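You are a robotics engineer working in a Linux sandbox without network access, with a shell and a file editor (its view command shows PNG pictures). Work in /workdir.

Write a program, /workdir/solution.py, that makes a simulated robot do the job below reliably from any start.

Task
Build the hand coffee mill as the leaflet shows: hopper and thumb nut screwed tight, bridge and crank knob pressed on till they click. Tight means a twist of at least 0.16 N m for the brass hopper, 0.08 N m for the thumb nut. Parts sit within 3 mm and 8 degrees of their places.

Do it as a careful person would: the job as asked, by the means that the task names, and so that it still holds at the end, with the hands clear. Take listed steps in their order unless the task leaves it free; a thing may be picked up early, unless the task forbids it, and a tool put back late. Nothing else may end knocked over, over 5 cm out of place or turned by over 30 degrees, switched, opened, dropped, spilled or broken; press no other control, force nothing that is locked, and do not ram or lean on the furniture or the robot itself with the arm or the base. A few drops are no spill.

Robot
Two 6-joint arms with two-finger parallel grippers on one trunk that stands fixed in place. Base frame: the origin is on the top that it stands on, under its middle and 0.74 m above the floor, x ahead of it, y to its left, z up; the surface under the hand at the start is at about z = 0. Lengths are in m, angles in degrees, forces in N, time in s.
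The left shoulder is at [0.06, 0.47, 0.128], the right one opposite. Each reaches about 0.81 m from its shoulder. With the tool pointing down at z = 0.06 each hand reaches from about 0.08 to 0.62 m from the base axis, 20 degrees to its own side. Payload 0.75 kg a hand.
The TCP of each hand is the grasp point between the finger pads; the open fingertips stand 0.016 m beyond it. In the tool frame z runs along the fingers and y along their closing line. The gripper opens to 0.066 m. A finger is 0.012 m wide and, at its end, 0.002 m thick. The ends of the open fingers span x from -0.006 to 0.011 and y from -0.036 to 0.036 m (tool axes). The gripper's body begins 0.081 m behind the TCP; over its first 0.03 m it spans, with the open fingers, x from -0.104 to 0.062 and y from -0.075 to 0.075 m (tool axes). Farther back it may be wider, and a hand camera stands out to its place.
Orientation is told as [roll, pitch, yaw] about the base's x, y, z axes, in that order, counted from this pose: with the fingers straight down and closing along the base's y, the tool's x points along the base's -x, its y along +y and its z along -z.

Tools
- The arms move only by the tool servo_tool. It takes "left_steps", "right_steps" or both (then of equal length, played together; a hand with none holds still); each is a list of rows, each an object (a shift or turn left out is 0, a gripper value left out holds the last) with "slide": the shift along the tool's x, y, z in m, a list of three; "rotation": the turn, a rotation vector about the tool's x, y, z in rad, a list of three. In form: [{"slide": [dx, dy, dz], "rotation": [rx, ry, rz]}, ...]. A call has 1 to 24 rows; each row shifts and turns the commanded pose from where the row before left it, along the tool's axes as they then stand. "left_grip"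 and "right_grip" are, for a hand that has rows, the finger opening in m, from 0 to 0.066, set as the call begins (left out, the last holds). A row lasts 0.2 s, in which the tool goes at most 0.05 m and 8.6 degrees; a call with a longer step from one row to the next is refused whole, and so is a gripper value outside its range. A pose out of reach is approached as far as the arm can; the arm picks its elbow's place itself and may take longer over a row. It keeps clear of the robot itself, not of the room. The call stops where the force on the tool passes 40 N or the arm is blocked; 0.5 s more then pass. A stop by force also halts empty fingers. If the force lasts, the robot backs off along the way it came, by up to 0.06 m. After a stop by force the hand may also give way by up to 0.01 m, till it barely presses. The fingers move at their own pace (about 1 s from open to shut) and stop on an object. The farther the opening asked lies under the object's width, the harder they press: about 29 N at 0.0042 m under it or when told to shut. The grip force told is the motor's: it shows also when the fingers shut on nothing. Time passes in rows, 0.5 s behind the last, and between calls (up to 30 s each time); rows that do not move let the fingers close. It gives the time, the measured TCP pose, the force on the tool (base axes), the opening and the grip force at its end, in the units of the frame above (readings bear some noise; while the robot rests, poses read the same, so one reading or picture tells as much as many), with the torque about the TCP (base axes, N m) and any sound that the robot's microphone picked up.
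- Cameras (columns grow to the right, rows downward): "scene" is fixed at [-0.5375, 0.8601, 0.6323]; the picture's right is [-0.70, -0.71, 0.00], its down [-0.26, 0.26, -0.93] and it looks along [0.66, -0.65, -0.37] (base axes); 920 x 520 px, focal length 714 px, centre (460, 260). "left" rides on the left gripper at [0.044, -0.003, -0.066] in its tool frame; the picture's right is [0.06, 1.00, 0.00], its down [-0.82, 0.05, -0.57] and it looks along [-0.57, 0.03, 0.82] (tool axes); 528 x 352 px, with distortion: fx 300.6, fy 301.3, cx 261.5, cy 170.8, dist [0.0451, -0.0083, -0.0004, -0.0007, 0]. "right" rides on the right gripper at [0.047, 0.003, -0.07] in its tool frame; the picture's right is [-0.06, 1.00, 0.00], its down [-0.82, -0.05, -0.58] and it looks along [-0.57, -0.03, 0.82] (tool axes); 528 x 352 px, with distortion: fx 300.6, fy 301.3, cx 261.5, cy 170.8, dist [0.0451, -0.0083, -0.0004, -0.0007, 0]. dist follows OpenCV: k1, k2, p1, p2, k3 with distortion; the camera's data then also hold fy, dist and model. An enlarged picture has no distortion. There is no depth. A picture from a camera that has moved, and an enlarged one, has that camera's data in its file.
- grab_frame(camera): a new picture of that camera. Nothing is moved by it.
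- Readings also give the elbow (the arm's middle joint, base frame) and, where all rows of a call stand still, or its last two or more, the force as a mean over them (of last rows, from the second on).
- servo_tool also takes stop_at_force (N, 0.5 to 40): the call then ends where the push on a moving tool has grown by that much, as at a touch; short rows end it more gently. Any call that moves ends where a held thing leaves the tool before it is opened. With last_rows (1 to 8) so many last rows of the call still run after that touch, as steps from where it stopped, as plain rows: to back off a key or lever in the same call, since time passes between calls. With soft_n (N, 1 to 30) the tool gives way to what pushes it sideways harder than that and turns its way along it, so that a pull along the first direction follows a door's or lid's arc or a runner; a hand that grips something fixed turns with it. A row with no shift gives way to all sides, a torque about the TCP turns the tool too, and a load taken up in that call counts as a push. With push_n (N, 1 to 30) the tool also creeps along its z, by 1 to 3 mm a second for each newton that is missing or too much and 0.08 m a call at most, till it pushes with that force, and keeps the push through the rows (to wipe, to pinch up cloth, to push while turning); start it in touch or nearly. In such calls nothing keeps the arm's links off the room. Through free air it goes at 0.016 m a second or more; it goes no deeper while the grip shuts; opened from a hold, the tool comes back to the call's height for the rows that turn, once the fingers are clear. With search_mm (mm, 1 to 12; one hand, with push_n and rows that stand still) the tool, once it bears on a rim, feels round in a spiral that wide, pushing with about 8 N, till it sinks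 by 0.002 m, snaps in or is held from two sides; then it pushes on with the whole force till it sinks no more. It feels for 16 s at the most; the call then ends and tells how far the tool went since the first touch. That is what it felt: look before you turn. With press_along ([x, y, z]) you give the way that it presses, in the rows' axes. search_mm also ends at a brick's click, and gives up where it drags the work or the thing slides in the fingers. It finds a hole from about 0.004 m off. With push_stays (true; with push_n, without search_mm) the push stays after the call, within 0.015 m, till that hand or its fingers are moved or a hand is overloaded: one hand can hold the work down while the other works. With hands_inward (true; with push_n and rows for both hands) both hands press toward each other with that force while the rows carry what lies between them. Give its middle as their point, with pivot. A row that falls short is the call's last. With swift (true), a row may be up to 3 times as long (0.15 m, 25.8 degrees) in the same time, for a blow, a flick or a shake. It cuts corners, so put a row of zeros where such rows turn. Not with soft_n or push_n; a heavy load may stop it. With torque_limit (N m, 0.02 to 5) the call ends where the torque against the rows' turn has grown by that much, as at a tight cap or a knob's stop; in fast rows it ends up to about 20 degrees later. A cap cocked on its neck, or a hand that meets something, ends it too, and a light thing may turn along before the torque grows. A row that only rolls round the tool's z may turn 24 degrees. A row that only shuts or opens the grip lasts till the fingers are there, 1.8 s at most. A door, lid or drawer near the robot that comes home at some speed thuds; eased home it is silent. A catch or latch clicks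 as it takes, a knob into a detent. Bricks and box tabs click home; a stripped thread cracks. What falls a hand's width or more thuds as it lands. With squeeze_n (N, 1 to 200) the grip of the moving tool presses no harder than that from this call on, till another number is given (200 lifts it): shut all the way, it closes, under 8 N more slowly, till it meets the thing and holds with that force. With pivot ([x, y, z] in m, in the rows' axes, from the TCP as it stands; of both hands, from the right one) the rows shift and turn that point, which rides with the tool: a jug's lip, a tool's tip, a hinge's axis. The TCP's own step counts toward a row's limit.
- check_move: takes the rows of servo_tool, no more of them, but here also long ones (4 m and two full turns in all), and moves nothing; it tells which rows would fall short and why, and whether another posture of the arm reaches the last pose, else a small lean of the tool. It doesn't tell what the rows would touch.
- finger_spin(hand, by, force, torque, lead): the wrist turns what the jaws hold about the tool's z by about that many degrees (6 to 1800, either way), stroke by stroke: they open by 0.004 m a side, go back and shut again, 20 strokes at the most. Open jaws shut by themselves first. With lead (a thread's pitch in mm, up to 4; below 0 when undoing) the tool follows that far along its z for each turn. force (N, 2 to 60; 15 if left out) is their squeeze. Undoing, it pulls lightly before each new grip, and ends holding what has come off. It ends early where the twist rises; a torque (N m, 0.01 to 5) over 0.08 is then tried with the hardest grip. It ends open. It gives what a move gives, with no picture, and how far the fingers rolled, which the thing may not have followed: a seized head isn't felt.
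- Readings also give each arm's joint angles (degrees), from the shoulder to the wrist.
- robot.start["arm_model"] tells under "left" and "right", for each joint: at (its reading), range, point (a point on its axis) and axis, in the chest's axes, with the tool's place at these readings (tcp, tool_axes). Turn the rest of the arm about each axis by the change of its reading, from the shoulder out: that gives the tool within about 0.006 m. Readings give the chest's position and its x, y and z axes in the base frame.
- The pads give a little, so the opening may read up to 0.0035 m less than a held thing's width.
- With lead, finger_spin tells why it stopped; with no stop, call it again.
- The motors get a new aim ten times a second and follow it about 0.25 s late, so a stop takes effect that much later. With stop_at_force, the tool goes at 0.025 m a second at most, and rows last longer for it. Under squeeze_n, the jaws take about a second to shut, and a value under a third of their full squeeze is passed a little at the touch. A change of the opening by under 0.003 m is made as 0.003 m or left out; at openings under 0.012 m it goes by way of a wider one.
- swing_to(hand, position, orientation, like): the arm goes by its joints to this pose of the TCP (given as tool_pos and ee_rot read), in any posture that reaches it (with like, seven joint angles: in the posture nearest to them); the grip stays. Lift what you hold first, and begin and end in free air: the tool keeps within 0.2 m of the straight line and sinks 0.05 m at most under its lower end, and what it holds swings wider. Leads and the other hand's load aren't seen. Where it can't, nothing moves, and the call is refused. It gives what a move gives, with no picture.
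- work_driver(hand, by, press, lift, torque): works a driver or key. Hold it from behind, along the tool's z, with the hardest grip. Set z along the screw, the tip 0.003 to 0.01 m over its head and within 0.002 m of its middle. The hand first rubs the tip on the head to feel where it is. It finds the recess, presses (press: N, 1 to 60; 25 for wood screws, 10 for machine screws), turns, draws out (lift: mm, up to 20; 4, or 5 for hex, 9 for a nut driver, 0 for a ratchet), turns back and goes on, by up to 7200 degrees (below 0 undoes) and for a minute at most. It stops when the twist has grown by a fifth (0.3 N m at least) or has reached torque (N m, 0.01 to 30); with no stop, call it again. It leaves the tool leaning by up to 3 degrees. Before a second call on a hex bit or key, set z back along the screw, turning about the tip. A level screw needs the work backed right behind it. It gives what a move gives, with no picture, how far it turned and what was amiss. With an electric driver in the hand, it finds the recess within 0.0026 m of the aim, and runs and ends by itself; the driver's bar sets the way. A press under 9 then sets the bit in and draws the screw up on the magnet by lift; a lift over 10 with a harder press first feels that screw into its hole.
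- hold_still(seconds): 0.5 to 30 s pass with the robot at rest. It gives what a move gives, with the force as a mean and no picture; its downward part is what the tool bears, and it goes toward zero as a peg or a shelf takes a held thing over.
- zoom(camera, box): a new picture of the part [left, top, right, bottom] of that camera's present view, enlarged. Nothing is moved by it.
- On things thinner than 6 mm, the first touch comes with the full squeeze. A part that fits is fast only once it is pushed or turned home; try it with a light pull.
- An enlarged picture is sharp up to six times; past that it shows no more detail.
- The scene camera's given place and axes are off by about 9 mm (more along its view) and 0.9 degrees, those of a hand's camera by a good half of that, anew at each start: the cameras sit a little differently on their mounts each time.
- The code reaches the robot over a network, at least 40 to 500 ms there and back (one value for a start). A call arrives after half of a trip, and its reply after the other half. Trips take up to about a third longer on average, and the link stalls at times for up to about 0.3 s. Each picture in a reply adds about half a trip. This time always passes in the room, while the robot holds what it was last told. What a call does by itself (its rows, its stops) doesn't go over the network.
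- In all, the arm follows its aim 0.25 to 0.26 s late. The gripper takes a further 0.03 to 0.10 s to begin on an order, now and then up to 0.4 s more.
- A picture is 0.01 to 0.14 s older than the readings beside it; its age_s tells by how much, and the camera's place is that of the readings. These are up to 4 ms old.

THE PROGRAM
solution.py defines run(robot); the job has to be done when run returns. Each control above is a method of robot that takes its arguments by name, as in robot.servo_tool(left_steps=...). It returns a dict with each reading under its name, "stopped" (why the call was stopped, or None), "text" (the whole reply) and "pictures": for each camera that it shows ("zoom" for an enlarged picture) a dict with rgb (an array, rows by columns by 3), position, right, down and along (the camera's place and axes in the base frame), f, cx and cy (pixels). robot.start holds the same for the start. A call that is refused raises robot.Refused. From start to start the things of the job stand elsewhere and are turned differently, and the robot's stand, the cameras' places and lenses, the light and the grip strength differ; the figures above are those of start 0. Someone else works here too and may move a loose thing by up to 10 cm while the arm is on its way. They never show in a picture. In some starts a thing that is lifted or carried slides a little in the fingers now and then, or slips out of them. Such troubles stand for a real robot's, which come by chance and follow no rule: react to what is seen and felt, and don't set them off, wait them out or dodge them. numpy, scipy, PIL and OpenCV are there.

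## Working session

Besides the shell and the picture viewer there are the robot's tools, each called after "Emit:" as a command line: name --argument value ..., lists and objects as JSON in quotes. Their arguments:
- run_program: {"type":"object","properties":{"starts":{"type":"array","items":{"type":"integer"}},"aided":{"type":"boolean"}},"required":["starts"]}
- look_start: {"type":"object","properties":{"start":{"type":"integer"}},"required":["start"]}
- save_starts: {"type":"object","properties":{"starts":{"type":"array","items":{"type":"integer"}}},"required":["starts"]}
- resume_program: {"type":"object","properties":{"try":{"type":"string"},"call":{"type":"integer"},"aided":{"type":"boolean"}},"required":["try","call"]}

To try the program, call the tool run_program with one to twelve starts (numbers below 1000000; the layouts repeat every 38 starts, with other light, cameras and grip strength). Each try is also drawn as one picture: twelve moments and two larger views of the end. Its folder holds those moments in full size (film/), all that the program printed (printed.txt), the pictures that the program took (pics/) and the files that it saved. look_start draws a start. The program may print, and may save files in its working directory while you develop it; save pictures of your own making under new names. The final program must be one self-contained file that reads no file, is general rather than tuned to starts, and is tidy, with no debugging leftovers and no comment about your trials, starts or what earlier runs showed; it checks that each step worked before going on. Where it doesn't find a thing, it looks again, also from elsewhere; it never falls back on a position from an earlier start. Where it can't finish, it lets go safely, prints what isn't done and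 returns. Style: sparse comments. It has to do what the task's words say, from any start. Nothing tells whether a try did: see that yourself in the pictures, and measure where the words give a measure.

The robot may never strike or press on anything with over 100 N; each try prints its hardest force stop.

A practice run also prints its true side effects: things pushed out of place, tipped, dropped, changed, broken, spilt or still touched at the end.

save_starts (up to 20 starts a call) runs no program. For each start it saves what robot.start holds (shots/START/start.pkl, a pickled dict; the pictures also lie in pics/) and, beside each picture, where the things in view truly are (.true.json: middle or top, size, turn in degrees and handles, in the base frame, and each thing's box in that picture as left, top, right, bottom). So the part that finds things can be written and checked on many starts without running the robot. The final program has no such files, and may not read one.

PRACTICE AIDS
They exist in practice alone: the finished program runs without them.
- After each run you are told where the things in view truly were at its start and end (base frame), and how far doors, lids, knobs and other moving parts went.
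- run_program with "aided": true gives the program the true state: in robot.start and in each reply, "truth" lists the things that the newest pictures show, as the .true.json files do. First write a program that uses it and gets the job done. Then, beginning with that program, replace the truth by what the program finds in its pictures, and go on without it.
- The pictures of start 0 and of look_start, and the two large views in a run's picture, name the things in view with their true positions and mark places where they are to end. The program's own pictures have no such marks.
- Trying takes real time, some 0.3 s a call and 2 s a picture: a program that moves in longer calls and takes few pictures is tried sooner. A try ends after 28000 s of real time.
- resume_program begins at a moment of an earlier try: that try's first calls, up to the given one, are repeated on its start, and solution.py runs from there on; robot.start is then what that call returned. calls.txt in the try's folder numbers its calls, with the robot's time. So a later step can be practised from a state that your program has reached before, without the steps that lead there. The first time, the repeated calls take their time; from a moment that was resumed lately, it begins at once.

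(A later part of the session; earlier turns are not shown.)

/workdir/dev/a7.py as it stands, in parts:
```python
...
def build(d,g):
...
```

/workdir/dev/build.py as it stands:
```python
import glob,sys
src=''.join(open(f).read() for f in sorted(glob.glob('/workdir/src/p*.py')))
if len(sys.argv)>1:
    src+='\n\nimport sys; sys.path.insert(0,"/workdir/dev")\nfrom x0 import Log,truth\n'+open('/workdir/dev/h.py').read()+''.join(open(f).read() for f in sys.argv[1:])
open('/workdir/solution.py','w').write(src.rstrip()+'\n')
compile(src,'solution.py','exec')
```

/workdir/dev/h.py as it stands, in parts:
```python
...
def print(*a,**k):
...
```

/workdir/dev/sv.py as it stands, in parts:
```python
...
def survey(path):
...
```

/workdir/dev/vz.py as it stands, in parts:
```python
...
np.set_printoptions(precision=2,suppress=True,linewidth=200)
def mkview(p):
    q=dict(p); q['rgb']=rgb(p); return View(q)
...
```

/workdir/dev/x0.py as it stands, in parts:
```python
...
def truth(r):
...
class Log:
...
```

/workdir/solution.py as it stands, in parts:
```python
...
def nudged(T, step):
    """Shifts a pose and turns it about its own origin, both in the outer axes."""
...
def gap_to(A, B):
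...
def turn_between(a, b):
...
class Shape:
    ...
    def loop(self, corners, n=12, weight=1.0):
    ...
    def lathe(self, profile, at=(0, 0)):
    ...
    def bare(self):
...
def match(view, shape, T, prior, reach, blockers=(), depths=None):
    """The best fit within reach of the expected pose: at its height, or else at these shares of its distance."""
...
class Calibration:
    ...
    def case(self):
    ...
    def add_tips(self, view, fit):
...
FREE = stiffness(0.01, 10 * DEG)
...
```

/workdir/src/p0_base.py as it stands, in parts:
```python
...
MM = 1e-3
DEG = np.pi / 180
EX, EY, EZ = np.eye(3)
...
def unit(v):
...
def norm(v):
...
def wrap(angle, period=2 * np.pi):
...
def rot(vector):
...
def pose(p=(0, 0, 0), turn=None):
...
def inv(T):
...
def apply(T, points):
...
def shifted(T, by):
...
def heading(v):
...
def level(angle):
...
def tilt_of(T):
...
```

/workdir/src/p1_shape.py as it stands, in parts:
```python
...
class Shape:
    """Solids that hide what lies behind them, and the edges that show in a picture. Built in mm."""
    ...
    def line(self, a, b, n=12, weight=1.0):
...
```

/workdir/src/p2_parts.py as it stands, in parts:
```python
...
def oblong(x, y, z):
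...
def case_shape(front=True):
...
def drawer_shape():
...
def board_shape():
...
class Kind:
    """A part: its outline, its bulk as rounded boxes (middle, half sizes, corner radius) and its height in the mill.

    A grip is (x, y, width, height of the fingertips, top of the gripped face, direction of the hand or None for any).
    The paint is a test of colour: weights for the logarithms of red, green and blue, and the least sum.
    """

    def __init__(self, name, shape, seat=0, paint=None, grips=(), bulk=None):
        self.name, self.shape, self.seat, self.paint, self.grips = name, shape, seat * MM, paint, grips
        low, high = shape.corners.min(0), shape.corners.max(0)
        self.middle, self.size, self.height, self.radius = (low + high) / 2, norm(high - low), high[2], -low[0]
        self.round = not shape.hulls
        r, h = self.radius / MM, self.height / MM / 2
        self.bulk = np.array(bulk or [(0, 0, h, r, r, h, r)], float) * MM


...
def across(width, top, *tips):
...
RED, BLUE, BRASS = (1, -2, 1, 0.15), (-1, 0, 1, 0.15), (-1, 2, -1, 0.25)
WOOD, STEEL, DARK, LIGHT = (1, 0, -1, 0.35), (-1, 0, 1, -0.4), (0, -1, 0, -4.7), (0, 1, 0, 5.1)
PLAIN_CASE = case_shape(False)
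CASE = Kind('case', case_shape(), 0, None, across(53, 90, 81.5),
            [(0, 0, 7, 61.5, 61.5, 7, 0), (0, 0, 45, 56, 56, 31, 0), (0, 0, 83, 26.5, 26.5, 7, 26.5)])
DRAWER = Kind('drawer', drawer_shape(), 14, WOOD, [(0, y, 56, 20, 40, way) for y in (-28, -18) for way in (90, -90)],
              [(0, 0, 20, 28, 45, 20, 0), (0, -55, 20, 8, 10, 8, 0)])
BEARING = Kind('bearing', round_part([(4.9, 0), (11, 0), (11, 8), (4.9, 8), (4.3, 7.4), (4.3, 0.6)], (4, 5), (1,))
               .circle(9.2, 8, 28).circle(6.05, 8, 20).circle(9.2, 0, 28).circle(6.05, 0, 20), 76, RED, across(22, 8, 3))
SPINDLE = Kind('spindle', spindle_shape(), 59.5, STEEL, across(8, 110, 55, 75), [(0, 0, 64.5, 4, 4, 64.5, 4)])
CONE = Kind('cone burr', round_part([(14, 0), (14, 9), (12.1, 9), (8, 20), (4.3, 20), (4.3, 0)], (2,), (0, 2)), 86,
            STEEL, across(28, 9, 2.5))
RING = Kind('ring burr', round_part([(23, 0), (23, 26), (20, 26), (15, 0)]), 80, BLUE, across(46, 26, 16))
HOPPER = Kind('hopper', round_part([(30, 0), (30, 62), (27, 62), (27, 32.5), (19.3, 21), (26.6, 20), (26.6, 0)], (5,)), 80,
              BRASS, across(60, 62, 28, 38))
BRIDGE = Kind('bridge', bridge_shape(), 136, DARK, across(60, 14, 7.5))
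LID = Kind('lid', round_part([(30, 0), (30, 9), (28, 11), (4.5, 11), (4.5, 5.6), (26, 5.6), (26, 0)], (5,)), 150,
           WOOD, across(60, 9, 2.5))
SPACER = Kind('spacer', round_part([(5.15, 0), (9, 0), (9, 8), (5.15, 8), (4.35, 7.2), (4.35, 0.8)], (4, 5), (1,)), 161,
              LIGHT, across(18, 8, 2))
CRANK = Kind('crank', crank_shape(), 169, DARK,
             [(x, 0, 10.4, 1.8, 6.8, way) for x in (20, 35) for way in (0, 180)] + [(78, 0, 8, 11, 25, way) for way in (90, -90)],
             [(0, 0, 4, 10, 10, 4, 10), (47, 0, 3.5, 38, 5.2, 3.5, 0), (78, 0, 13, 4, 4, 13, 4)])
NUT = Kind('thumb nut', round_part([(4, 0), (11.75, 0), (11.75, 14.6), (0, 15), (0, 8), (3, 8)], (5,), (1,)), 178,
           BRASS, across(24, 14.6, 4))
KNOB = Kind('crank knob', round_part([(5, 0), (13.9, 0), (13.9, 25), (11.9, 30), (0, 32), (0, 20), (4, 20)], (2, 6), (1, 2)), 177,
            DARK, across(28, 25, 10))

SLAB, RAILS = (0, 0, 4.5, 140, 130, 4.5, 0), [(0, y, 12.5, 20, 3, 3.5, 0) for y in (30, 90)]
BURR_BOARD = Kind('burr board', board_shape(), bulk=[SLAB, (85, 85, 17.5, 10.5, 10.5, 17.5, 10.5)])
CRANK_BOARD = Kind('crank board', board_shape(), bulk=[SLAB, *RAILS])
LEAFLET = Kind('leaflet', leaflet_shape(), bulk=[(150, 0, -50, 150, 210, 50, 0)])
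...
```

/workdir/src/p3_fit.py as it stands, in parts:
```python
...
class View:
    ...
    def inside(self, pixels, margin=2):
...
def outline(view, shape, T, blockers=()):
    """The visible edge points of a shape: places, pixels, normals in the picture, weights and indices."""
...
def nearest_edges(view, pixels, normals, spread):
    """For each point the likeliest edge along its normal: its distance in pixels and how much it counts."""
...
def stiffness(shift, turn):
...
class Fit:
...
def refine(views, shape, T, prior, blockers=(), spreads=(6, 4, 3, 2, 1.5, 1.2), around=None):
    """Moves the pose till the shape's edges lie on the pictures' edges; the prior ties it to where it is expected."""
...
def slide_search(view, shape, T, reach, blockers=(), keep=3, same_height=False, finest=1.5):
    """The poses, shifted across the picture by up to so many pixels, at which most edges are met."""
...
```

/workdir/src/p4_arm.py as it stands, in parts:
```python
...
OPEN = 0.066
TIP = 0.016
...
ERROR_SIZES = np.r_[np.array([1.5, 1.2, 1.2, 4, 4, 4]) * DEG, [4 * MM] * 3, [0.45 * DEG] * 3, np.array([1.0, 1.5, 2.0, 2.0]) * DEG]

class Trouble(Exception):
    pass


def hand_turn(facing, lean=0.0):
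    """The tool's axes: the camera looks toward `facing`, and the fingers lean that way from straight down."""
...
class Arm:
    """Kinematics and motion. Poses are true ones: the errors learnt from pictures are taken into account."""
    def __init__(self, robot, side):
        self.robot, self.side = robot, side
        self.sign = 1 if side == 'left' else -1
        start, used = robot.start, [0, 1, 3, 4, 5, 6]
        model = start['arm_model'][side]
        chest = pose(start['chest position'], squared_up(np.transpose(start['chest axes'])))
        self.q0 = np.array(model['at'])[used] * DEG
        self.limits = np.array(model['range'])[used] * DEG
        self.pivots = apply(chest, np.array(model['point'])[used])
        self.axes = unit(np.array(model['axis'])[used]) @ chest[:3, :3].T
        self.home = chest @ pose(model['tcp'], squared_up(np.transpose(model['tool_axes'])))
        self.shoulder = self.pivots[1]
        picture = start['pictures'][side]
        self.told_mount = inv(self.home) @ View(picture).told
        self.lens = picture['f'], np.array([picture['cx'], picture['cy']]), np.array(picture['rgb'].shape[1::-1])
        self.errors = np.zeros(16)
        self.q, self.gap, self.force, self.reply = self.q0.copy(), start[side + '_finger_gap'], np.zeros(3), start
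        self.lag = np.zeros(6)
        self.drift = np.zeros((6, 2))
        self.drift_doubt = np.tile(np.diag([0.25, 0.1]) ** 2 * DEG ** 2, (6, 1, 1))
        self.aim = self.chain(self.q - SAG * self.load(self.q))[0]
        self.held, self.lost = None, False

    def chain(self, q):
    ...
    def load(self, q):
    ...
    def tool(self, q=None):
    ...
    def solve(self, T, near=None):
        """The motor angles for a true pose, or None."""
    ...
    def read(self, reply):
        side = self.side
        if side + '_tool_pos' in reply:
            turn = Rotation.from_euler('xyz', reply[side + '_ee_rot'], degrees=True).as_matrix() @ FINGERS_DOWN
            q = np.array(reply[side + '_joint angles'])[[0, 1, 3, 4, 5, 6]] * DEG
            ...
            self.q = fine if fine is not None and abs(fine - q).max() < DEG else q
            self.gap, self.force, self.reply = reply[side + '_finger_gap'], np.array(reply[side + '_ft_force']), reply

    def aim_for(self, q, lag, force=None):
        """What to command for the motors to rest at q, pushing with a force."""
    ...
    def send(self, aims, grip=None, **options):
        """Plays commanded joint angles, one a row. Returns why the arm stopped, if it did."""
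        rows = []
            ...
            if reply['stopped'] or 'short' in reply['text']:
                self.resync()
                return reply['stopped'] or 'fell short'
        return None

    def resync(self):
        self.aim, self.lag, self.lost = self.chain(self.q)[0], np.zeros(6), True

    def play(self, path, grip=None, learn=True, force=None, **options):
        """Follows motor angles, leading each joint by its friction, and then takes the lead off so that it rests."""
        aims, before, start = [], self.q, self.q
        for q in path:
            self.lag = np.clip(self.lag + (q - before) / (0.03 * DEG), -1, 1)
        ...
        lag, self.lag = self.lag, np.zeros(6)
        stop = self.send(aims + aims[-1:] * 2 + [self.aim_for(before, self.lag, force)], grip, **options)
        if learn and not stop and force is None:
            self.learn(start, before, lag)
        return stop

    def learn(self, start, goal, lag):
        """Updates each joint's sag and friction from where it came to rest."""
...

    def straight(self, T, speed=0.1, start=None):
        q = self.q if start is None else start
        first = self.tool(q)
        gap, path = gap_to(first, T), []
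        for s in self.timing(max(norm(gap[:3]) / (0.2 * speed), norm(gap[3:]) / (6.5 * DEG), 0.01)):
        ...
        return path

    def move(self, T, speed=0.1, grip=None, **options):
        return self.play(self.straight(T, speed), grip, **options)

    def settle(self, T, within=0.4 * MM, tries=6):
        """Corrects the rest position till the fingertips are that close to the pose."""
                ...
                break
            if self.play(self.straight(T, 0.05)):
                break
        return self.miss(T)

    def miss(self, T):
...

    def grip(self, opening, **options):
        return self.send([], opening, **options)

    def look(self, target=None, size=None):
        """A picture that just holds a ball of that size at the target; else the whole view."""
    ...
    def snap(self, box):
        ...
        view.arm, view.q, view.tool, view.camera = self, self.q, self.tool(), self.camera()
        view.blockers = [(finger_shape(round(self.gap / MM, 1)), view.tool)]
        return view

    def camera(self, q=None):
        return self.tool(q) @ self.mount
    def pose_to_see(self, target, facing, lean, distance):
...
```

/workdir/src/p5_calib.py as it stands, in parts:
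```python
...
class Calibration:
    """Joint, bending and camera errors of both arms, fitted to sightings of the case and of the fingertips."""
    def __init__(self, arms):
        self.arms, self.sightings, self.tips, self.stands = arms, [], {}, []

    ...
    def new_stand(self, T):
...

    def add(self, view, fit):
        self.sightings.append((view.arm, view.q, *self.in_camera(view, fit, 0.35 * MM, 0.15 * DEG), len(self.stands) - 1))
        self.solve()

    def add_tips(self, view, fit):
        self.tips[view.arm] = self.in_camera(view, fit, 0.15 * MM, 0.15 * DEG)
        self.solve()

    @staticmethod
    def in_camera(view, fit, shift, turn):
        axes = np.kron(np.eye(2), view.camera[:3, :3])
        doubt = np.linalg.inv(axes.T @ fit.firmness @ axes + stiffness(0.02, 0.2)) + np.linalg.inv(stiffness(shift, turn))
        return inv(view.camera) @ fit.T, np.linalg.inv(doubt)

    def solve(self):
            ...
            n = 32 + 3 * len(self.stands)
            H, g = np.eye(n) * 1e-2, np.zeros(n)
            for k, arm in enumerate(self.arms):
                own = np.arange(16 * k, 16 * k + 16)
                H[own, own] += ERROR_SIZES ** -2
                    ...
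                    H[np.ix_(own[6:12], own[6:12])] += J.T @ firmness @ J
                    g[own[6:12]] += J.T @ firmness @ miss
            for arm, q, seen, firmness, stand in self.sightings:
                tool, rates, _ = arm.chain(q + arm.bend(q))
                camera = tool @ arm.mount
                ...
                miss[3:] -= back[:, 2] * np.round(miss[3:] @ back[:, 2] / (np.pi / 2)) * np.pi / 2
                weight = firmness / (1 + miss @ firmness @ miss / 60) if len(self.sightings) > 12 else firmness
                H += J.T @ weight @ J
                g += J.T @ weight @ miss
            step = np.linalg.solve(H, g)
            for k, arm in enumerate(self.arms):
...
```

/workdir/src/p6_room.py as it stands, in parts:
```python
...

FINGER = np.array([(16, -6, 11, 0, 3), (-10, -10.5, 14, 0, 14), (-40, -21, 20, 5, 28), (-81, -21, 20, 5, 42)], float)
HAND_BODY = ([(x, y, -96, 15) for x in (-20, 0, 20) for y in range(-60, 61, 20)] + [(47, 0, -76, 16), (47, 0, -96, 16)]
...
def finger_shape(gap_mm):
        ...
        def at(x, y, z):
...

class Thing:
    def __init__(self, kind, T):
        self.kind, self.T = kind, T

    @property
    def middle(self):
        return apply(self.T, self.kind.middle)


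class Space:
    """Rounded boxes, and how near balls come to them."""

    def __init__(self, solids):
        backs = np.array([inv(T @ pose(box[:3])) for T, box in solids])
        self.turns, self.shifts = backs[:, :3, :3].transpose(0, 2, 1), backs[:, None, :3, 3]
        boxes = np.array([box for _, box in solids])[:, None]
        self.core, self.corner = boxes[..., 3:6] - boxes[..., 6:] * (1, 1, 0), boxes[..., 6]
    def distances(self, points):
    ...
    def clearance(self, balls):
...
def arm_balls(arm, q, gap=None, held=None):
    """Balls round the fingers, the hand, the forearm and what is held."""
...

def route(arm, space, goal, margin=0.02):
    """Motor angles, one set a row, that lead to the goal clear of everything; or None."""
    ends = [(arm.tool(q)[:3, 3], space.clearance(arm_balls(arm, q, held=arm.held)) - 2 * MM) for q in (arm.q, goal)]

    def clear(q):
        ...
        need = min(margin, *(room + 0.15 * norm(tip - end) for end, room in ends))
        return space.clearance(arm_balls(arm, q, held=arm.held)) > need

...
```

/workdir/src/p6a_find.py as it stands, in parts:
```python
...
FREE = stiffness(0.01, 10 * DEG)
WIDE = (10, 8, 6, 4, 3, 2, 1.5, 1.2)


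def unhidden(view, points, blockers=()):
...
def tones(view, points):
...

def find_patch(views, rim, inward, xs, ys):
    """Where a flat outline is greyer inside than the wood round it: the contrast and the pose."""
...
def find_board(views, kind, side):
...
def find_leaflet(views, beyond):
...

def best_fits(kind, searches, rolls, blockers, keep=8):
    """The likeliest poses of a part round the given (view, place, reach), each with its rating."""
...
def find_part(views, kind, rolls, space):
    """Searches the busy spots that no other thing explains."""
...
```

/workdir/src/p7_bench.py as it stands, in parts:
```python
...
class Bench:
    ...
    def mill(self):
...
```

View /tmp/a.png

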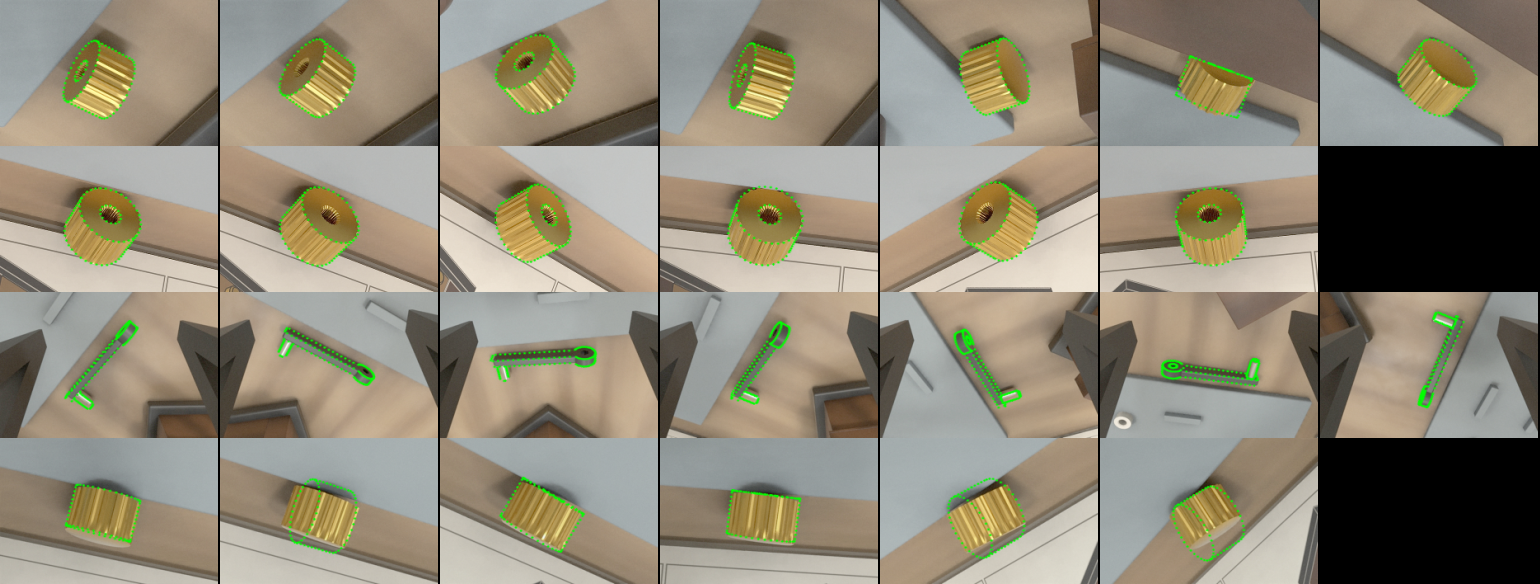

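```bash
cd /workdir && python3 - <<'E'
import re
def sub(f,a,b,n=1):
    s=open(f).read(); assert s.count(a)>=1,(f,a); open(f,'w').write(s.replace(a,b) if n==0 else s.replace(a,b,n))

# shapes: groups
s=open('src/p1_shape.py').read().rstrip()+'''


class Group:
    """Several shapes, each at its pose, taken as one."""

    def __init__(self, members):
        self.members = [(shape, T, inv(T)) for shape, T in members]
        self.corners = np.vstack([apply(T, shape.corners) for shape, T in members])

    def edges(self, eye):
        each = [(T, *shape.edges(apply(back, eye))) for shape, T, back in self.members]
        return [np.concatenate(same) for same in zip(*[(apply(T, p), t @ T[:3, :3].T, w) for T, p, t, w in each])]

    def hides(self, points, eye):
        hidden = np.zeros(len(points), bool)
        for shape, _, back in self.members:
            hidden[~hidden] = shape.hides(apply(back, points[~hidden]), apply(back, eye))
        return hidden
'''
open('src/p1_shape.py','w').write(s)

# parts
f='src/p2_parts.py'
sub(f,'''its outline, its bulk as rounded boxes (middle, half sizes, corner radius) and its height in the mill.''','''its outline, its paint, its grips and its bulk as rounded boxes (middle, half sizes, corner radius).''')
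sub(f,'''shape, seat=0, paint=None, grips=(), bulk=None):
        self.name, self.shape, self.seat, self.paint, self.grips = name, shape, seat * MM, paint, grips''','''shape, paint=None, grips=(), bulk=None):
        self.name, self.shape, self.paint, self.grips = name, shape, paint, grips''')
sub(f,"case_shape(), 0, None,","case_shape(), None,")
sub(f,"drawer_shape(), 14, WOOD","drawer_shape(), WOOD")
sub(f,", 76, RED, across(22, 8, 3))",", RED, across(22, 8, 3.3))")
sub(f,"59.5, STEEL, across(8, 110, 55, 75)","STEEL, across(8, 110, 38, 55)")
sub(f,"(0, 2)), 86,\n","(0, 2)),\n"); sub(f,", 80, BLUE",", BLUE"); sub(f,"(5,)), 80,\n","(5,)),\n"); sub(f,"136, DARK","DARK")
sub(f,"(5,)), 150,\n","(5,)),\n"); sub(f,"(1,)), 161,\n","(1,)),\n"); sub(f,"169, DARK","DARK"); sub(f,"(1,)), 178,\n","(1,)),\n"); sub(f,"(1, 2)), 177,\n","(1, 2)),\n")
sub(f,"PLAIN_CASE = case_shape(False)\n","PLAIN_CASE = case_shape(False)\nJAMBS = Shape().line((-28.4, -52, 16), (-28.4, -52, 50), 16).line((28.4, -52, 16), (28.4, -52, 50), 16)\n")

# arm
f='src/p4_arm.py'
sub(f,'''class Trouble(Exception):
    pass
''','''class Trouble(Exception):
    pass
''')
sub(f,"        self.held, self.lost = None, False\n","        self.held, self.lost, self.clicked = None, False, False\n")
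sub(f,'''reply[side + '_finger_gap'], np.array(reply[side + '_ft_force']), reply
''','''reply[side + '_finger_gap'], -np.array(reply[side + '_torque']) @ turn[:, 2]
            self.clicked |= 'snap' in reply['text'] or 'click' in reply['text']
''')
sub(f,"self.gap, self.force, self.reply = reply[side","self.gap, self.twist = reply[side")
sub(f,"self.q, self.gap, self.force, self.reply = self.q0.copy(), start[side + '_finger_gap'], np.zeros(3), start","self.q, self.gap, self.twist = self.q0.copy(), start[side + '_finger_gap'], 0.0")
sub(f,'''one a row. Returns why the arm stopped, if it did."""''','''one a row. True if the torque limit ended it; any other stop is trouble."""''')
sub(f,'''                self.resync()
                return reply['stopped'] or 'fell short'
        return None

    def resync(self):
        self.aim, self.lag, self.lost = self.chain(self.q)[0], np.zeros(6), True
''','''                self.aim, self.lag, self.lost = self.chain(self.q)[0], np.zeros(6), True
                if 'torque grew' in reply['text']:
                    return True
                raise Trouble('the %s arm %s' % (self.side, (reply['stopped'] or 'fell short').split(';')[0]))
        return False
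''')
sub(f,'''        stop = self.send(aims + aims[-1:] * 2 + [self.aim_for(before, self.lag, force)], grip, **options)
        if learn and not stop and force is None:
            self.learn(start, before, lag)
        return stop
''','''        self.send(aims + aims[-1:] * 2 + [self.aim_for(before, self.lag, force)], grip)
        if learn and force is None:
            self.learn(start, before, lag)
''')
sub(f,"learn=True, force=None, **options):","learn=True, force=None):")
sub(f,'''    def move(self, T, speed=0.1, grip=None, **options):
        return self.play(self.straight(T, speed), grip, **options)
''','''    def move(self, T, speed=0.1, grip=None, learn=True, force=None):
        self.play(self.straight(T, speed), grip, learn, force)

    def relax(self):
        self.play([self.q], learn=False)

    def roll(self, to, push=0.0, rate=8, **options):
        """Turns the last joint alone, while the hand pushes down."""
        start, rows = self.q, int(abs(to - self.q[5]) / DEG / rate) + 1
        down = self.solve(shifted(self.tool(), -2 * MM * EZ), start) - start
        lag = np.clip(down / (0.1 * DEG), -1, 1) * (push > 0) * (0, 1, 1, 0, 1, 0)
        lag[5] = np.sign(to - start[5])
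        angles = np.linspace(start[5], to, rows + 1)[1:]
        return self.send([self.aim_for(np.r_[start[:5], angle], lag, -EZ * push) for angle in angles], **options)
''')
sub(f,'''            if self.play(self.straight(T, 0.05)):
                break
        return self.miss(T)
''','''            self.move(T, 0.05)
''')
sub(f,'''    def grip(self, opening, **options):
        return self.send([], opening, **options)
''','''    def grip(self, opening):
        self.send([], opening)
''')
sub(f,"def settle(self, T, within=0.4 * MM, tries=6):","def settle(self, T, within=0.6 * MM, tries=4):")
sub(f,"def straight(self, T, speed=0.1, start=None):\n        q = self.q if start is None else start\n        first = self.tool(q)\n","def straight(self, T, speed):\n        q, first = self.q, self.tool()\n")

# calibration
f='src/p5_calib.py'
sub(f,"self.arms, self.sightings, self.tips, self.stands = arms, [], {}, []","self.arms, self.sightings, self.tips, self.stands, self.misfit = arms, [], {}, [], 0.0")
sub(f,'''    def add(self, view, fit):
        self.sightings.append((view.arm, view.q, *self.in_camera(view, fit, 0.35 * MM, 0.15 * DEG), len(self.stands) - 1))
        self.solve()
''','''    def add(self, view, fit):
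        """A sighting that cannot be squared with the others means that the case has been moved."""
        before, stands, errors = self.misfit, list(self.stands), [arm.errors for arm in self.arms]
        self.sightings.append([view.arm, view.q, *self.in_camera(view, fit, 0.35 * MM, 0.15 * DEG), len(stands) - 1])
        self.solve()
        say('  misfit', round(self.misfit - before))  #D
        if self.misfit - before > 120:
            self.stands, self.sightings[-1][-1] = stands, len(stands)
            for arm, old in zip(self.arms, errors):
                arm.errors = old
            self.new_stand(fit.T)
            self.solve()
''')
sub(f,"            H, g = np.eye(n) * 1e-2, np.zeros(n)\n","            H, g = np.eye(n) * 1e-2, np.zeros(n)\n            self.misfit = sum(norm(arm.errors / ERROR_SIZES) ** 2 for arm in self.arms)\n")
sub(f,"                    g[own[6:12]] += J.T @ firmness @ miss\n","                    g[own[6:12]] += J.T @ firmness @ miss\n                    self.misfit += miss @ firmness @ miss\n")
sub(f,"                weight = firmness / (1 + miss @ firmness @ miss / 60) if len(self.sightings) > 12 else firmness\n                H += J.T @ weight @ J\n                g += J.T @ weight @ miss\n",
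 "                H += J.T @ firmness @ J\n                g += J.T @ firmness @ miss\n                self.misfit += miss @ firmness @ miss\n")

# room
f='src/p6_room.py'
sub(f,"(16, -6, 11, 0, 3)","(16, -1.5, 9.5, 0, 2.5)")
sub(f,'''class Thing:
    def __init__(self, kind, T):
        self.kind, self.T = kind, T

    @property
    def middle(self):
        return apply(self.T, self.kind.middle)
''','''class Thing:
    def __init__(self, kind, T):
        self.kind, self.T = kind, T

    @property
    def middle(self):
        return apply(self.T, self.kind.middle)

    @property
    def solids(self):
        return [(self.T, bulk) for bulk in self.kind.bulk]


def box(middle, half, corner=0.0):
    return np.eye(4), np.r_[middle, half, corner]
''')

# finding
f='src/p6a_find.py'
sub(f,'''def find_patch(''','''def brightness(view, points):
    return np.log(tones(view, points) - 20).mean(1)


def like_turn(T, near):
    """Of the case's four like turns, the one nearest to another pose."""
    off = heading(T[:3, 0]) - heading(near[:3, 0])
    return T @ pose(turn=EZ * (wrap(off, np.pi / 2) - off))


def find_case(view, around, reach):
    found, steps = [], np.arange(-reach, reach + 0.01, 0.06)
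    for x, y, yaw in product(steps, steps, np.arange(0, 90, 15) * DEG):
        T = pose(around * (1, 1, 0) + (x, y, 0), EZ * yaw)
        if view.inside(view.pixels(apply(T, CASE.middle))):
            found += slide_search(view, PLAIN_CASE, T, 0.04 * view.f / norm(T[:3, 3] - view.eye), keep=1, same_height=True, finest=3.0)
    found.sort(key=lambda item: -item[0])
    fits = [refine([view], PLAIN_CASE, T, stiffness(0.03, 10 * DEG), (), (10, 8) + WIDE) for _, T in found[:6]]
    return max(fits, key=lambda fit: fit.score * min(fit.count, 150), default=Fit(np.eye(4), 0, 0, None))


def opening_marks(view, T):
    """How much the front of a case that stands so looks like the drawer's opening; nothing if it is not in view."""
    eye = apply(inv(T), view.eye)
    way = unit(eye - (0, -0.052, 0.03))
    faces = [np.array(list(product(xs, [-52], range(20, 42, 3)))) * MM for xs in ((-45, -40, -35, 35, 40, 45), range(-22, 23, 4))]
    pillars, gap = (apply(T, p[unhidden(view, apply(T, p)) & ~PLAIN_CASE.hides(p, eye)]) for p in faces)
    _, pixels, normals, _, _ = outline(view, JAMBS, T, [(PLAIN_CASE, T)])
    if way[1] > -0.4 or abs(way[0]) > 0.75 or min(len(pillars), len(gap), len(pixels)) < 9:
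        return []
    miss, clear = nearest_edges(view, pixels, normals, 1.5)
    darker = np.median(brightness(view, pillars)) - np.median(brightness(view, gap))
    return [darker + 0.5 * np.mean(clear * np.exp(-0.5 * (miss / 1.3) ** 2))]


def find_front(sights, T):
    """By what angle the case's pose must be turned for its front to be the side with the opening."""
    def marks(turn):
        turned = T @ pose(turn=EZ * turn)
        seen = [mark for view, fit in sights for mark in opening_marks(view, like_turn(fit.T, turned))]
        say('  face', round(turn / DEG), np.array(seen))  #D
        return np.median(seen) if seen else 0.48 - 0.02 * turned[0, 1]
    return max(np.arange(4) * np.pi / 2, key=marks)


def find_patch(''')
sub(f,'''def best_fits(''','''def hole_down(view, T):
    """The nut's pose with its hole at the foot, and whether an end of it is in view."""
    way = unit(apply(inv(T), view.eye) - NUT.middle)[2]
    ring = np.array([level(a) for a in np.arange(24) * np.pi / 12])
    inner, outer = (brightness(view, apply(T, np.vstack([ring * r * MM for r in radii]) + EZ * NUT.height * (way > 0)))
                    for radii in ((1, 2, 3), (6.5, 8, 9.5)))
    darker = np.percentile(outer, 30) - np.percentile(inner, 15)
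    say('  nut end', round(way, 2), round(darker, 2))  #D
    if abs(way) > 0.35 and (darker > 0.3) == (way > 0):
        T = T @ pose(EZ * NUT.height, EX * np.pi)
    return T, abs(way) > 0.35


def tidied(kind, T):
    """The same pose, with a tilt too small to measure left out and a round part's y axis level."""
    if kind in (BEARING, SPACER) and T[2, 2] < 0:
        T = T @ pose(EZ * kind.height, EX * np.pi)
    tilt, middle = tilt_of(T), apply(T, kind.middle)
    if tilt * kind.size < 3 * MM:
        turn = rot(EZ * heading(T[:3, 0]))
    else:
        turn = rot(EZ * heading(T[:3, 2])) @ rot(EY * tilt) if kind.round else T[:3, :3]
    return pose(middle, turn) @ pose(-kind.middle)


def best_fits(''')
sub(f,"WIDE = (10, 8, 6, 4, 3, 2, 1.5, 1.2)\n","WIDE = (10, 8, 6, 4, 3, 2, 1.5, 1.2)\nROLLS = (0, 25, -25, 50, 90, -90, 180)\n")
E
cd dev && sed -i 's/^def mkview/say=lambda *a,**k:None\ndef mkview/' vz.py && cat > a45.py <<'E'
from sv import *
import vz
for p in sorted(glob.glob('/workdir/runs/039_*')):
    vs,tr=survey(os.path.basename(p)); out=[]
    vz.say=lambda *a:out.append(f'{a[1]:.2f}:{a[2]:.2f}')
    t=[t for t in tr if t['name']=='thumb nut'][-1]; c=np.array(t['centre'])
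    for v in vs:
        if v.side=='right' and (v.tag=='close thumb nut' or v.tag=='tile') and v.inside(v.pixels(c),30):
            f=best_fits(NUT,[(v,c*(1,1,0),0.015)],ROLLS,())
            if f and f[0][0]>0.5: T,ok=hole_down(v,f[0][1]); out[-1]+=f'({v.tag[0]} t{tilt_of(T)/DEG:.0f} h{heading(T[:3,2])/DEG:.0f})'
    print(p[-7:],t['tilt'],*out)
E
python3 a45.py
```

```text
_start0 90 0.03:0.14(t t97 h-84) -0.28:-0.33(t t86 h0) 0.47:0.82(t t89 h93) -0.35:0.44(c t89 h92) 0.43:0.64(c t89 h91) -0.58:1.10(c t89 h92) -0.29:0.21(c t89 h92) 0.39:-0.01(c t90 h91) 0.47:-0.06(c t90 h92)
_start1 0 0.93:-0.02(t t1 h-59) 0.90:-0.05(t t1 h-6)
start17 0 1.00:-0.31(t t16 h-168) 1.00:-0.45(t t13 h-150)
start20 0 0.92:-0.39(t t3 h107) 0.90:-0.08(t t0 h-109)
start22 0 0.93:-0.26(t t1 h127) 1.00:-0.31(t t12 h-154)
start24 41 0.38:0.00(t t40 h-7) 0.97:0.04(t t25 h-145) 0.06:-0.01(c t48 h-4) -0.04:-0.03(c t47 h-5)
start27 0 1.00:-0.24(t t7 h-128) 1.00:-0.16(t t13 h121)
start32 0 1.00:-0.30(t t17 h-155) 0.92:-1.14(t t1 h143) 1.00:0.05(t t7 h-94)
start33 0 1.00:-0.15(t t5 h159) 1.00:-0.03(t t22 h108)
_start5 0 0.89:-0.21(t t2 h31) 1.00:-0.46(t t9 h-160)
_start6 90 0.47:0.30(t t90 h-0) 0.51:0.37(t t89 h-0) -0.71:1.18(c t89 h-1) 0.62:0.76(c t89 h-1) -0.53:0.87(c t89 h-1) -0.81:1.20(c t92 h-0) 0.62:0.71(c t90 h-0) -0.77:1.21(c t91 h-1)
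_start9 0 0.89:-0.22(t t1 h34) 1.00:-0.33(t t13 h-172) 0.93:-0.32(t t2 h91)
```

```bash
cd /workdir
grep -n "def hole_down\|def find_front\|def tidied" src/p6a_find.py; grep -n "def roll\|def relax\|self.twist" src/p4_arm.py; grep -n "class Group" src/p1_shape.py; sed -n '/^CASE = /,$p' src/p2_parts.py
```

```text
59:def find_front(sights, T):
145:def hole_down(view, T):
158:def tidied(kind, T):
43:        self.q, self.gap, self.twist = self.q0.copy(), start[side + '_finger_gap'], 0.0
116:            self.gap, self.twist = reply[side + '_finger_gap'], -np.array(reply[side + '_torque']) @ turn[:, 2]
195:    def relax(self):
198:    def roll(self, to, push=0.0, rate=8, **options):
115:class Group:
CASE = Kind('case', case_shape(), None, across(53, 90, 81.5),
            [(0, 0, 7, 61.5, 61.5, 7, 0), (0, 0, 45, 56, 56, 31, 0), (0, 0, 83, 26.5, 26.5, 7, 26.5)])
DRAWER = Kind('drawer', drawer_shape(), WOOD, [(0, y, 56, 20, 40, way) for y in (-28, -18) for way in (90, -90)],
              [(0, 0, 20, 28, 45, 20, 0), (0, -55, 20, 8, 10, 8, 0)])
BEARING = Kind('bearing', round_part([(4.9, 0), (11, 0), (11, 8), (4.9, 8), (4.3, 7.4), (4.3, 0.6)], (4, 5), (1,))
               .circle(9.2, 8, 28).circle(6.05, 8, 20).circle(9.2, 0, 28).circle(6.05, 0, 20), RED, across(22, 8, 3.3))
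SPINDLE = Kind('spindle', spindle_shape(), STEEL, across(8, 110, 38, 55), [(0, 0, 64.5, 4, 4, 64.5, 4)])
CONE = Kind('cone burr', round_part([(14, 0), (14, 9), (12.1, 9), (8, 20), (4.3, 20), (4.3, 0)], (2,), (0, 2)),
            STEEL, across(28, 9, 2.5))
RING = Kind('ring burr', round_part([(23, 0), (23, 26), (20, 26), (15, 0)]), BLUE, across(46, 26, 16))
HOPPER = Kind('hopper', round_part([(30, 0), (30, 62), (27, 62), (27, 32.5), (19.3, 21), (26.6, 20), (26.6, 0)], (5,)),
              BRASS, across(60, 62, 28, 38))
BRIDGE = Kind('bridge', bridge_shape(), DARK, across(60, 14, 7.5))
LID = Kind('lid', round_part([(30, 0), (30, 9), (28, 11), (4.5, 11), (4.5, 5.6), (26, 5.6), (26, 0)], (5,)),
           WOOD, across(60, 9, 2.5))
SPACER = Kind('spacer', round_part([(5.15, 0), (9, 0), (9, 8), (5.15, 8), (4.35, 7.2), (4.35, 0.8)], (4, 5), (1,)),
              LIGHT, across(18, 8, 2))
CRANK = Kind('crank', crank_shape(), DARK,
             [(x, 0, 10.4, 1.8, 6.8, way) for x in (20, 35) for way in (0, 180)] + [(78, 0, 8, 11, 25, way) for way in (90, -90)],
             [(0, 0, 4, 10, 10, 4, 10), (47, 0, 3.5, 38, 5.2, 3.5, 0), (78, 0, 13, 4, 4, 13, 4)])
NUT = Kind('thumb nut', round_part([(4, 0), (11.75, 0), (11.75, 14.6), (0, 15), (0, 8), (3, 8)], (5,), (1,)),
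           BRASS, across(24, 14.6, 4))
KNOB = Kind('crank knob', round_part([(5, 0), (13.9, 0), (13.9, 25), (11.9, 30), (0, 32), (0, 20), (4, 20)], (2, 6), (1, 2)),
            DARK, across(28, 25, 10))

SLAB, RAILS = (0, 0, 4.5, 140, 130, 4.5, 0), [(0, y, 12.5, 20, 3, 3.5, 0) for y in (30, 90)]
BURR_BOARD = Kind('burr board', board_shape(), bulk=[SLAB, (85, 85, 17.5, 10.5, 10.5, 17.5, 10.5)])
CRANK_BOARD = Kind('crank board', board_shape(), bulk=[SLAB, *RAILS])
LEAFLET = Kind('leaflet', leaflet_shape(), bulk=[(150, 0, -50, 150, 210, 50, 0)])
LEAFLET_SLOPE = pose((0, 0, 3 * MM), -EY * 62 * DEG)
```

```bash
cd /workdir && python3 - <<'E'
def sub(f,a,b):
    s=open(f).read(); assert a in s,(f,a); open(f,'w').write(s.replace(a,b,1))
f='src/p2_parts.py'
sub(f,"BURR_BOARD = Kind('burr board', board_shape(), bulk=[SLAB, (85, 85, 17.5, 10.5, 10.5, 17.5, 10.5)])","BURR_BOARD = Kind('burr board', board_shape(), bulk=[SLAB])\nHOLDER = Kind('holder', Shape().lathe([(0, 0), (10.5, 0), (10.5, 25), (0, 25)]))\nHOLDER_PLACE = pose((0.085, 0.085, 0.01))")
f='src/p4_arm.py'
sub(f,'''                self.aim, self.lag, self.lost = self.chain(self.q)[0], np.zeros(6), True
                if 'torque grew' in reply['text']:
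                    return True
''','''                tight = 'torque grew' in reply['text']
                self.aim, self.lag, self.lost = self.chain(self.q if tight else self.aim_for(self.q, 0))[0], np.zeros(6), True
                if tight:
                    return True
''')
sub(f,"        view.blockers = [(finger_shape(round(self.gap / MM, 1)), view.tool)]\n","        view.blockers = [(finger_shape(round(self.gap / MM, 1)), view.tool)]\n        if self.held:\n            view.blockers.append((self.held.kind.shape, view.tool @ self.held.T))\n")
sub(f,"self.held, self.lost, self.clicked = None, False, False","self.held, self.lost, self.clicked, self.parked, self.busy = None, False, False, False, False")
f='src/p6_room.py'
sub(f,'''def route(arm, space, goal, margin=0.02):
    """Motor angles, one set a row, that lead to the goal clear of everything; or None."""
    ends = [(arm.tool(q)[:3, 3], space.clearance(arm_balls(arm, q, held=arm.held)) - 2 * MM) for q in (arm.q, goal)]
''','''def route(arm, space, goal, gap=None, margin=0.02):
    """Motor angles, one set a row, that lead to the goal clear of everything; or None."""
    ends = [(arm.tool(q)[:3, 3], space.clearance(arm_balls(arm, q, gap, arm.held)) - 2 * MM) for q in (arm.q, goal)]
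''')
sub(f,"        return space.clearance(arm_balls(arm, q, held=arm.held)) > need","        return space.clearance(arm_balls(arm, q, gap, arm.held)) > need")
E
cat > src/p7_bench.py <<'E'


# ---------------------------------------------------------------- the bench and what is on it

TILES = [(0.07, 0.3), (0.07, 0.18), (0.2, 0.15), (0.2, 0.27), (0.2, 0.39), (0.33, 0.39), (0.33, 0.27), (0.33, 0.15),
         (0.46, 0.15), (0.46, 0.27), (0.46, 0.39)]
OUTER_TILES = [(0.1, 0.08), (0.2, 0.08), (0.33, 0.03), (0.46, 0.03), (0.58, 0.03), (0.58, 0.15), (0.58, 0.27), (0.58, 0.39),
               (0.46, 0.51), (0.33, 0.51), (-0.06, 0.15), (-0.06, 0.27)]
LEFT_PARTS = (DRAWER, HOPPER, RING, BEARING, BEARING, CONE, SPINDLE)
RIGHT_PARTS = (LID, BRIDGE, CRANK, NUT, KNOB, SPACER)


class Bench:
    """Knows where things are, and moves the arms among them. Built parts are posed relative to the case."""

    def __init__(self, robot):
        self.arms = self.left, self.right = [Arm(robot, side) for side in ('left', 'right')]
        self.calibration = Calibration(self.arms)
        self.case, self.built, self.loose, self.fixed, self.boards = None, [], [], [], []
        self.room = [box((0, -1.095, 0), (2, 0.5, 2)), box((0, 0, 0), (0.06, 0.06, 1), 0.06)]
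        for arm in self.arms:
            foot = arm.shoulder * (1, 1, 0)
            self.room += [box(foot, (0.105, 0.105, 0.022), 0.04), box(foot, (0.07, 0.07, 0.16), 0.07)]
        self.unseen = {self.left: [box((0.3, 0.35, 0), (0.7, 0.35, 0.145))],
                       self.right: [box((0.3, -0.35, 0), (0.7, 0.35, 0.145)), box((0.82, 0, 0), (0.3, 0.7, 0.28))]}

    def other(self, arm):
        return self.right if arm is self.left else self.left

    def mill(self):
        return [self.case] + [Thing(part.kind, self.case.T @ part.T) for part in self.built] if self.case else []

    def things(self, without=()):
        return [thing for thing in self.loose + self.fixed + ([] if self.case in without else self.mill()) if thing not in without]

    def shapes(self, without=()):
        return [(thing.kind.shape, thing.T) for thing in self.things(without) if thing.kind is not LEAFLET]

    def clutter(self, without=()):
        """All that stands on the table or the boards."""
        return self.room + [solid for thing in self.things(without) for solid in thing.solids] + [
            solid for board in self.boards for solid in board.solids[1:]]

    def space(self, arm, without=()):
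        other = self.other(arm)
        balls = [ball for ball in arm_balls(other, other.q) if ball[3] > 0.03] + [np.r_[apply(other.tool(), -0.04 * EZ), 0.05]]
        return Space(self.clutter(without) + [board.solids[0] for board in self.boards] + sum(self.unseen.values(), [])
                     + [box((0, 0, -0.5), (2, 2, 0.5))] + [box(ball[:3], [ball[3]] * 3, ball[3]) for ball in balls])

    def off_boards(self, points):
        """How far points on the table lie outside the boards; below 0 inside."""
        sides = [(abs(apply(inv(board.T), points)[..., :2]) - (0.14, 0.13)).max(-1) for board in self.boards]
        return np.min(sides + [np.ones(np.shape(points)[:-1])], 0)

    def go(self, arm, goal, grip=None):
        path = None if goal is None else route(arm, self.space(arm), goal, grip)
        if path is None:
            raise Trouble('the %s arm has no free way' % arm.side)
        arm.parked = False
        arm.play(path, grip)

    def park(self, arm):
        if not arm.parked:
            self.go(arm, arm.solve(pose((0.33, 0.39 * arm.sign, 0.26), hand_turn(-0.3 * arm.sign))), None if arm.held else OPEN)
            arm.parked = True

    def visit(self, arm, target, distance, turn=0, lean=0):
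        """Brings the camera to a free place from which it sees the target, as near as may be to the one asked for."""
        if not self.other(arm).busy:
            self.park(self.other(arm))
        space, facing = self.space(arm), heading(target - arm.shoulder) + turn * DEG * arm.sign
        options = product((0, 20, -20, 45, -45, 90, -90), (0, 10, -10, 20, -20, 32), (0, 0.03, 0.06, 0.1))
        for aside, more, farther in sorted(options, key=lambda o: abs(o[0]) / 2 + abs(o[1]) + 400 * o[2]):
            q = arm.solve(arm.pose_to_see(target, facing + aside * DEG, (lean + more) * DEG, distance + farther))
            if arm.room(q) > 3 * DEG:
                balls = arm_balls(arm, q, None if arm.held else OPEN, arm.held)
                if space.clearance(balls) > 0.018 and (balls[:, 2] - balls[:, 3]).min() > 0.082:
                    return self.go(arm, q, None if arm.held else OPEN)
        raise Trouble('the %s arm has no place to look from' % arm.side)

    def learn_fingers(self, arm):
        for gap in (0.02, OPEN):
            arm.grip(gap)
            view = arm.snap([110, 20, 418, 225])
            fingers, view.blockers = view.blockers[0][0].bare(), []
            fit = match(view, fingers, view.tool, stiffness(6 * MM, 0.5 * DEG), 0.016, depths=(0.86, 0.93, 1, 1.07, 1.15))
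            say('fingers', arm.side, fit.score, gap_to(view.tool, fit.T) / U)  #D
            self.calibration.add_tips(view, fit)

    def seek_case(self, arm):
        around = self.case.middle if self.case else np.array([0.36, 0, 0.045])
        for turn, distance in ((0, 0.34), (45, 0.34), (-45, 0.4)):
            self.visit(arm, around, distance, turn)
            view = arm.look()
            fit = find_case(view, around, 0.15)
            note('case', view, fit)  #D
            if fit.score > 0.42 and tilt_of(fit.T) < 15 * DEG:
                self.calibration.new_stand(like_turn(fit.T, self.case.T) if self.case else fit.T)
                self.calibration.add(view, fit)
                self.case = Thing(CASE, self.calibration.case)
                return view, fit
        raise Trouble('the case is not to be seen')

    def sight_case(self, arm, turn=0, lean=0, distance=0.25):
        self.visit(arm, self.case.middle, distance, turn, lean)
        view = arm.look(self.case.middle, 0.2)
        fit = match(view, PLAIN_CASE, self.case.T, FREE, 0.03, depths=(0.93, 1, 1.07))
        note('case', view, fit, self.case.T)  #D
        if fit.score < 0.48:
            return self.seek_case(arm)
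        self.calibration.add(view, fit)
        self.case.T = self.calibration.case
        return view, fit

    def face_front(self, sights):
        self.case.T = self.case.T @ pose(turn=EZ * find_front(sights, self.case.T))
        self.calibration.stands[-1][2] = heading(self.case.T[:3, 0])

    def calibrate(self):
        sights = []
        for arm in self.arms:
            self.learn_fingers(arm)
        for arm in self.arms:
            sights.append(self.seek_case(arm))
            for turn, lean, distance in ((0, 15, 0.28), (55, 10, 0.27), (-50, 5, 0.27), (90, 20, 0.28), (0, -15, 0.25)):
                sights.append(self.sight_case(arm, turn, lean, distance))
        self.face_front(sights + [self.sight_case(self.left)])

    def tile(self, arm, x, y):
        target = np.array([x, y * arm.sign, 0.02])
        self.visit(arm, target, 0.31, 0, np.interp(norm((target - arm.shoulder)[:2]), (0.15, 0.5), (-38, -10)))
        return arm.snap((112, 71, 412, 271))

    def survey(self):
        """Maps both halves of the table. A part that is missed here is searched for when it is needed."""
        for arm, kind, parts in ((self.left, BURR_BOARD, LEFT_PARTS), (self.right, CRANK_BOARD, RIGHT_PARTS)):
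            if arm not in self.unseen:
                continue
            views = [self.tile(arm, *place) for place in TILES]
            board = find_board(views, kind, arm.sign)
            if board is None:
                raise Trouble('the %s is not to be seen' % kind.name)
            beside = Thing(HOLDER, board.T @ HOLDER_PLACE) if arm is self.left else find_leaflet(views, board.T[0, 3] + 0.12)
            if beside is None:
                raise Trouble('the leaflet is not to be seen')
            say('board', board.T[:3, 3] / MM, heading(board.T[:3, 0]) / DEG, beside.T[:3, 3] / MM)  #D
            self.boards.append(board)
            self.fixed.append(beside)
            del self.unseen[arm]
            wanted = [part for part in parts if part is not SPINDLE]
            if arm is self.left:
                self.loose.append(Thing(SPINDLE, beside.T))
            for part in parts:
                if part in wanted:
                    self.pick_out(arm, part, wanted, views)

    def pick_out(self, arm, kind, wanted, views):
        """Looks closely at the likeliest places of a part, and notes whichever wanted part is there."""
        tried = []
        for rolls, least in ((ROLLS[:1], 0.62), (ROLLS, 0.3)):
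            for rating, T in find_part(views, kind, rolls, Space(self.clutter())):
                middle = apply(T, kind.middle)
                fresh = all(norm(middle - other) > 0.025 for other in tried) and Space(self.clutter()).distances(middle[None])[0] > 2 * MM
                if rating > least and fresh and len(tried) < 5:
                    say('try', kind.name, rating, middle / MM)  #D
                    tried.append(middle)
                    thing = self.examine(arm, [kind] + [k for k in wanted if k is not kind and k.size < 0.06], middle)
                    if thing:
                        self.loose.insert(0, thing)
                        wanted.remove(thing.kind)
                        if thing.kind is kind:
                            return thing
        return None

    def examine(self, arm, kinds, middle, known=None):
        """Looks at a place from a few sides, and gives the part that is there, if any."""
        kind, without, best = kinds[0], [known], (0, None, None)
        reach, clutter = max(0.015, 0.25 * kind.size), Space(self.clutter(without))
        place = np.r_[middle[:2], max(middle[2] - kind.height / 2 - 0.012, 0) if known else 0]
        for count, (turn, lean) in enumerate(((0, -5), (55, 5), (-55, 5), (110, 0))):
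            self.visit(arm, middle, 0.16 + 0.5 * kind.size, turn, lean)
            view = arm.look(middle, kind.size + 2 * reach)
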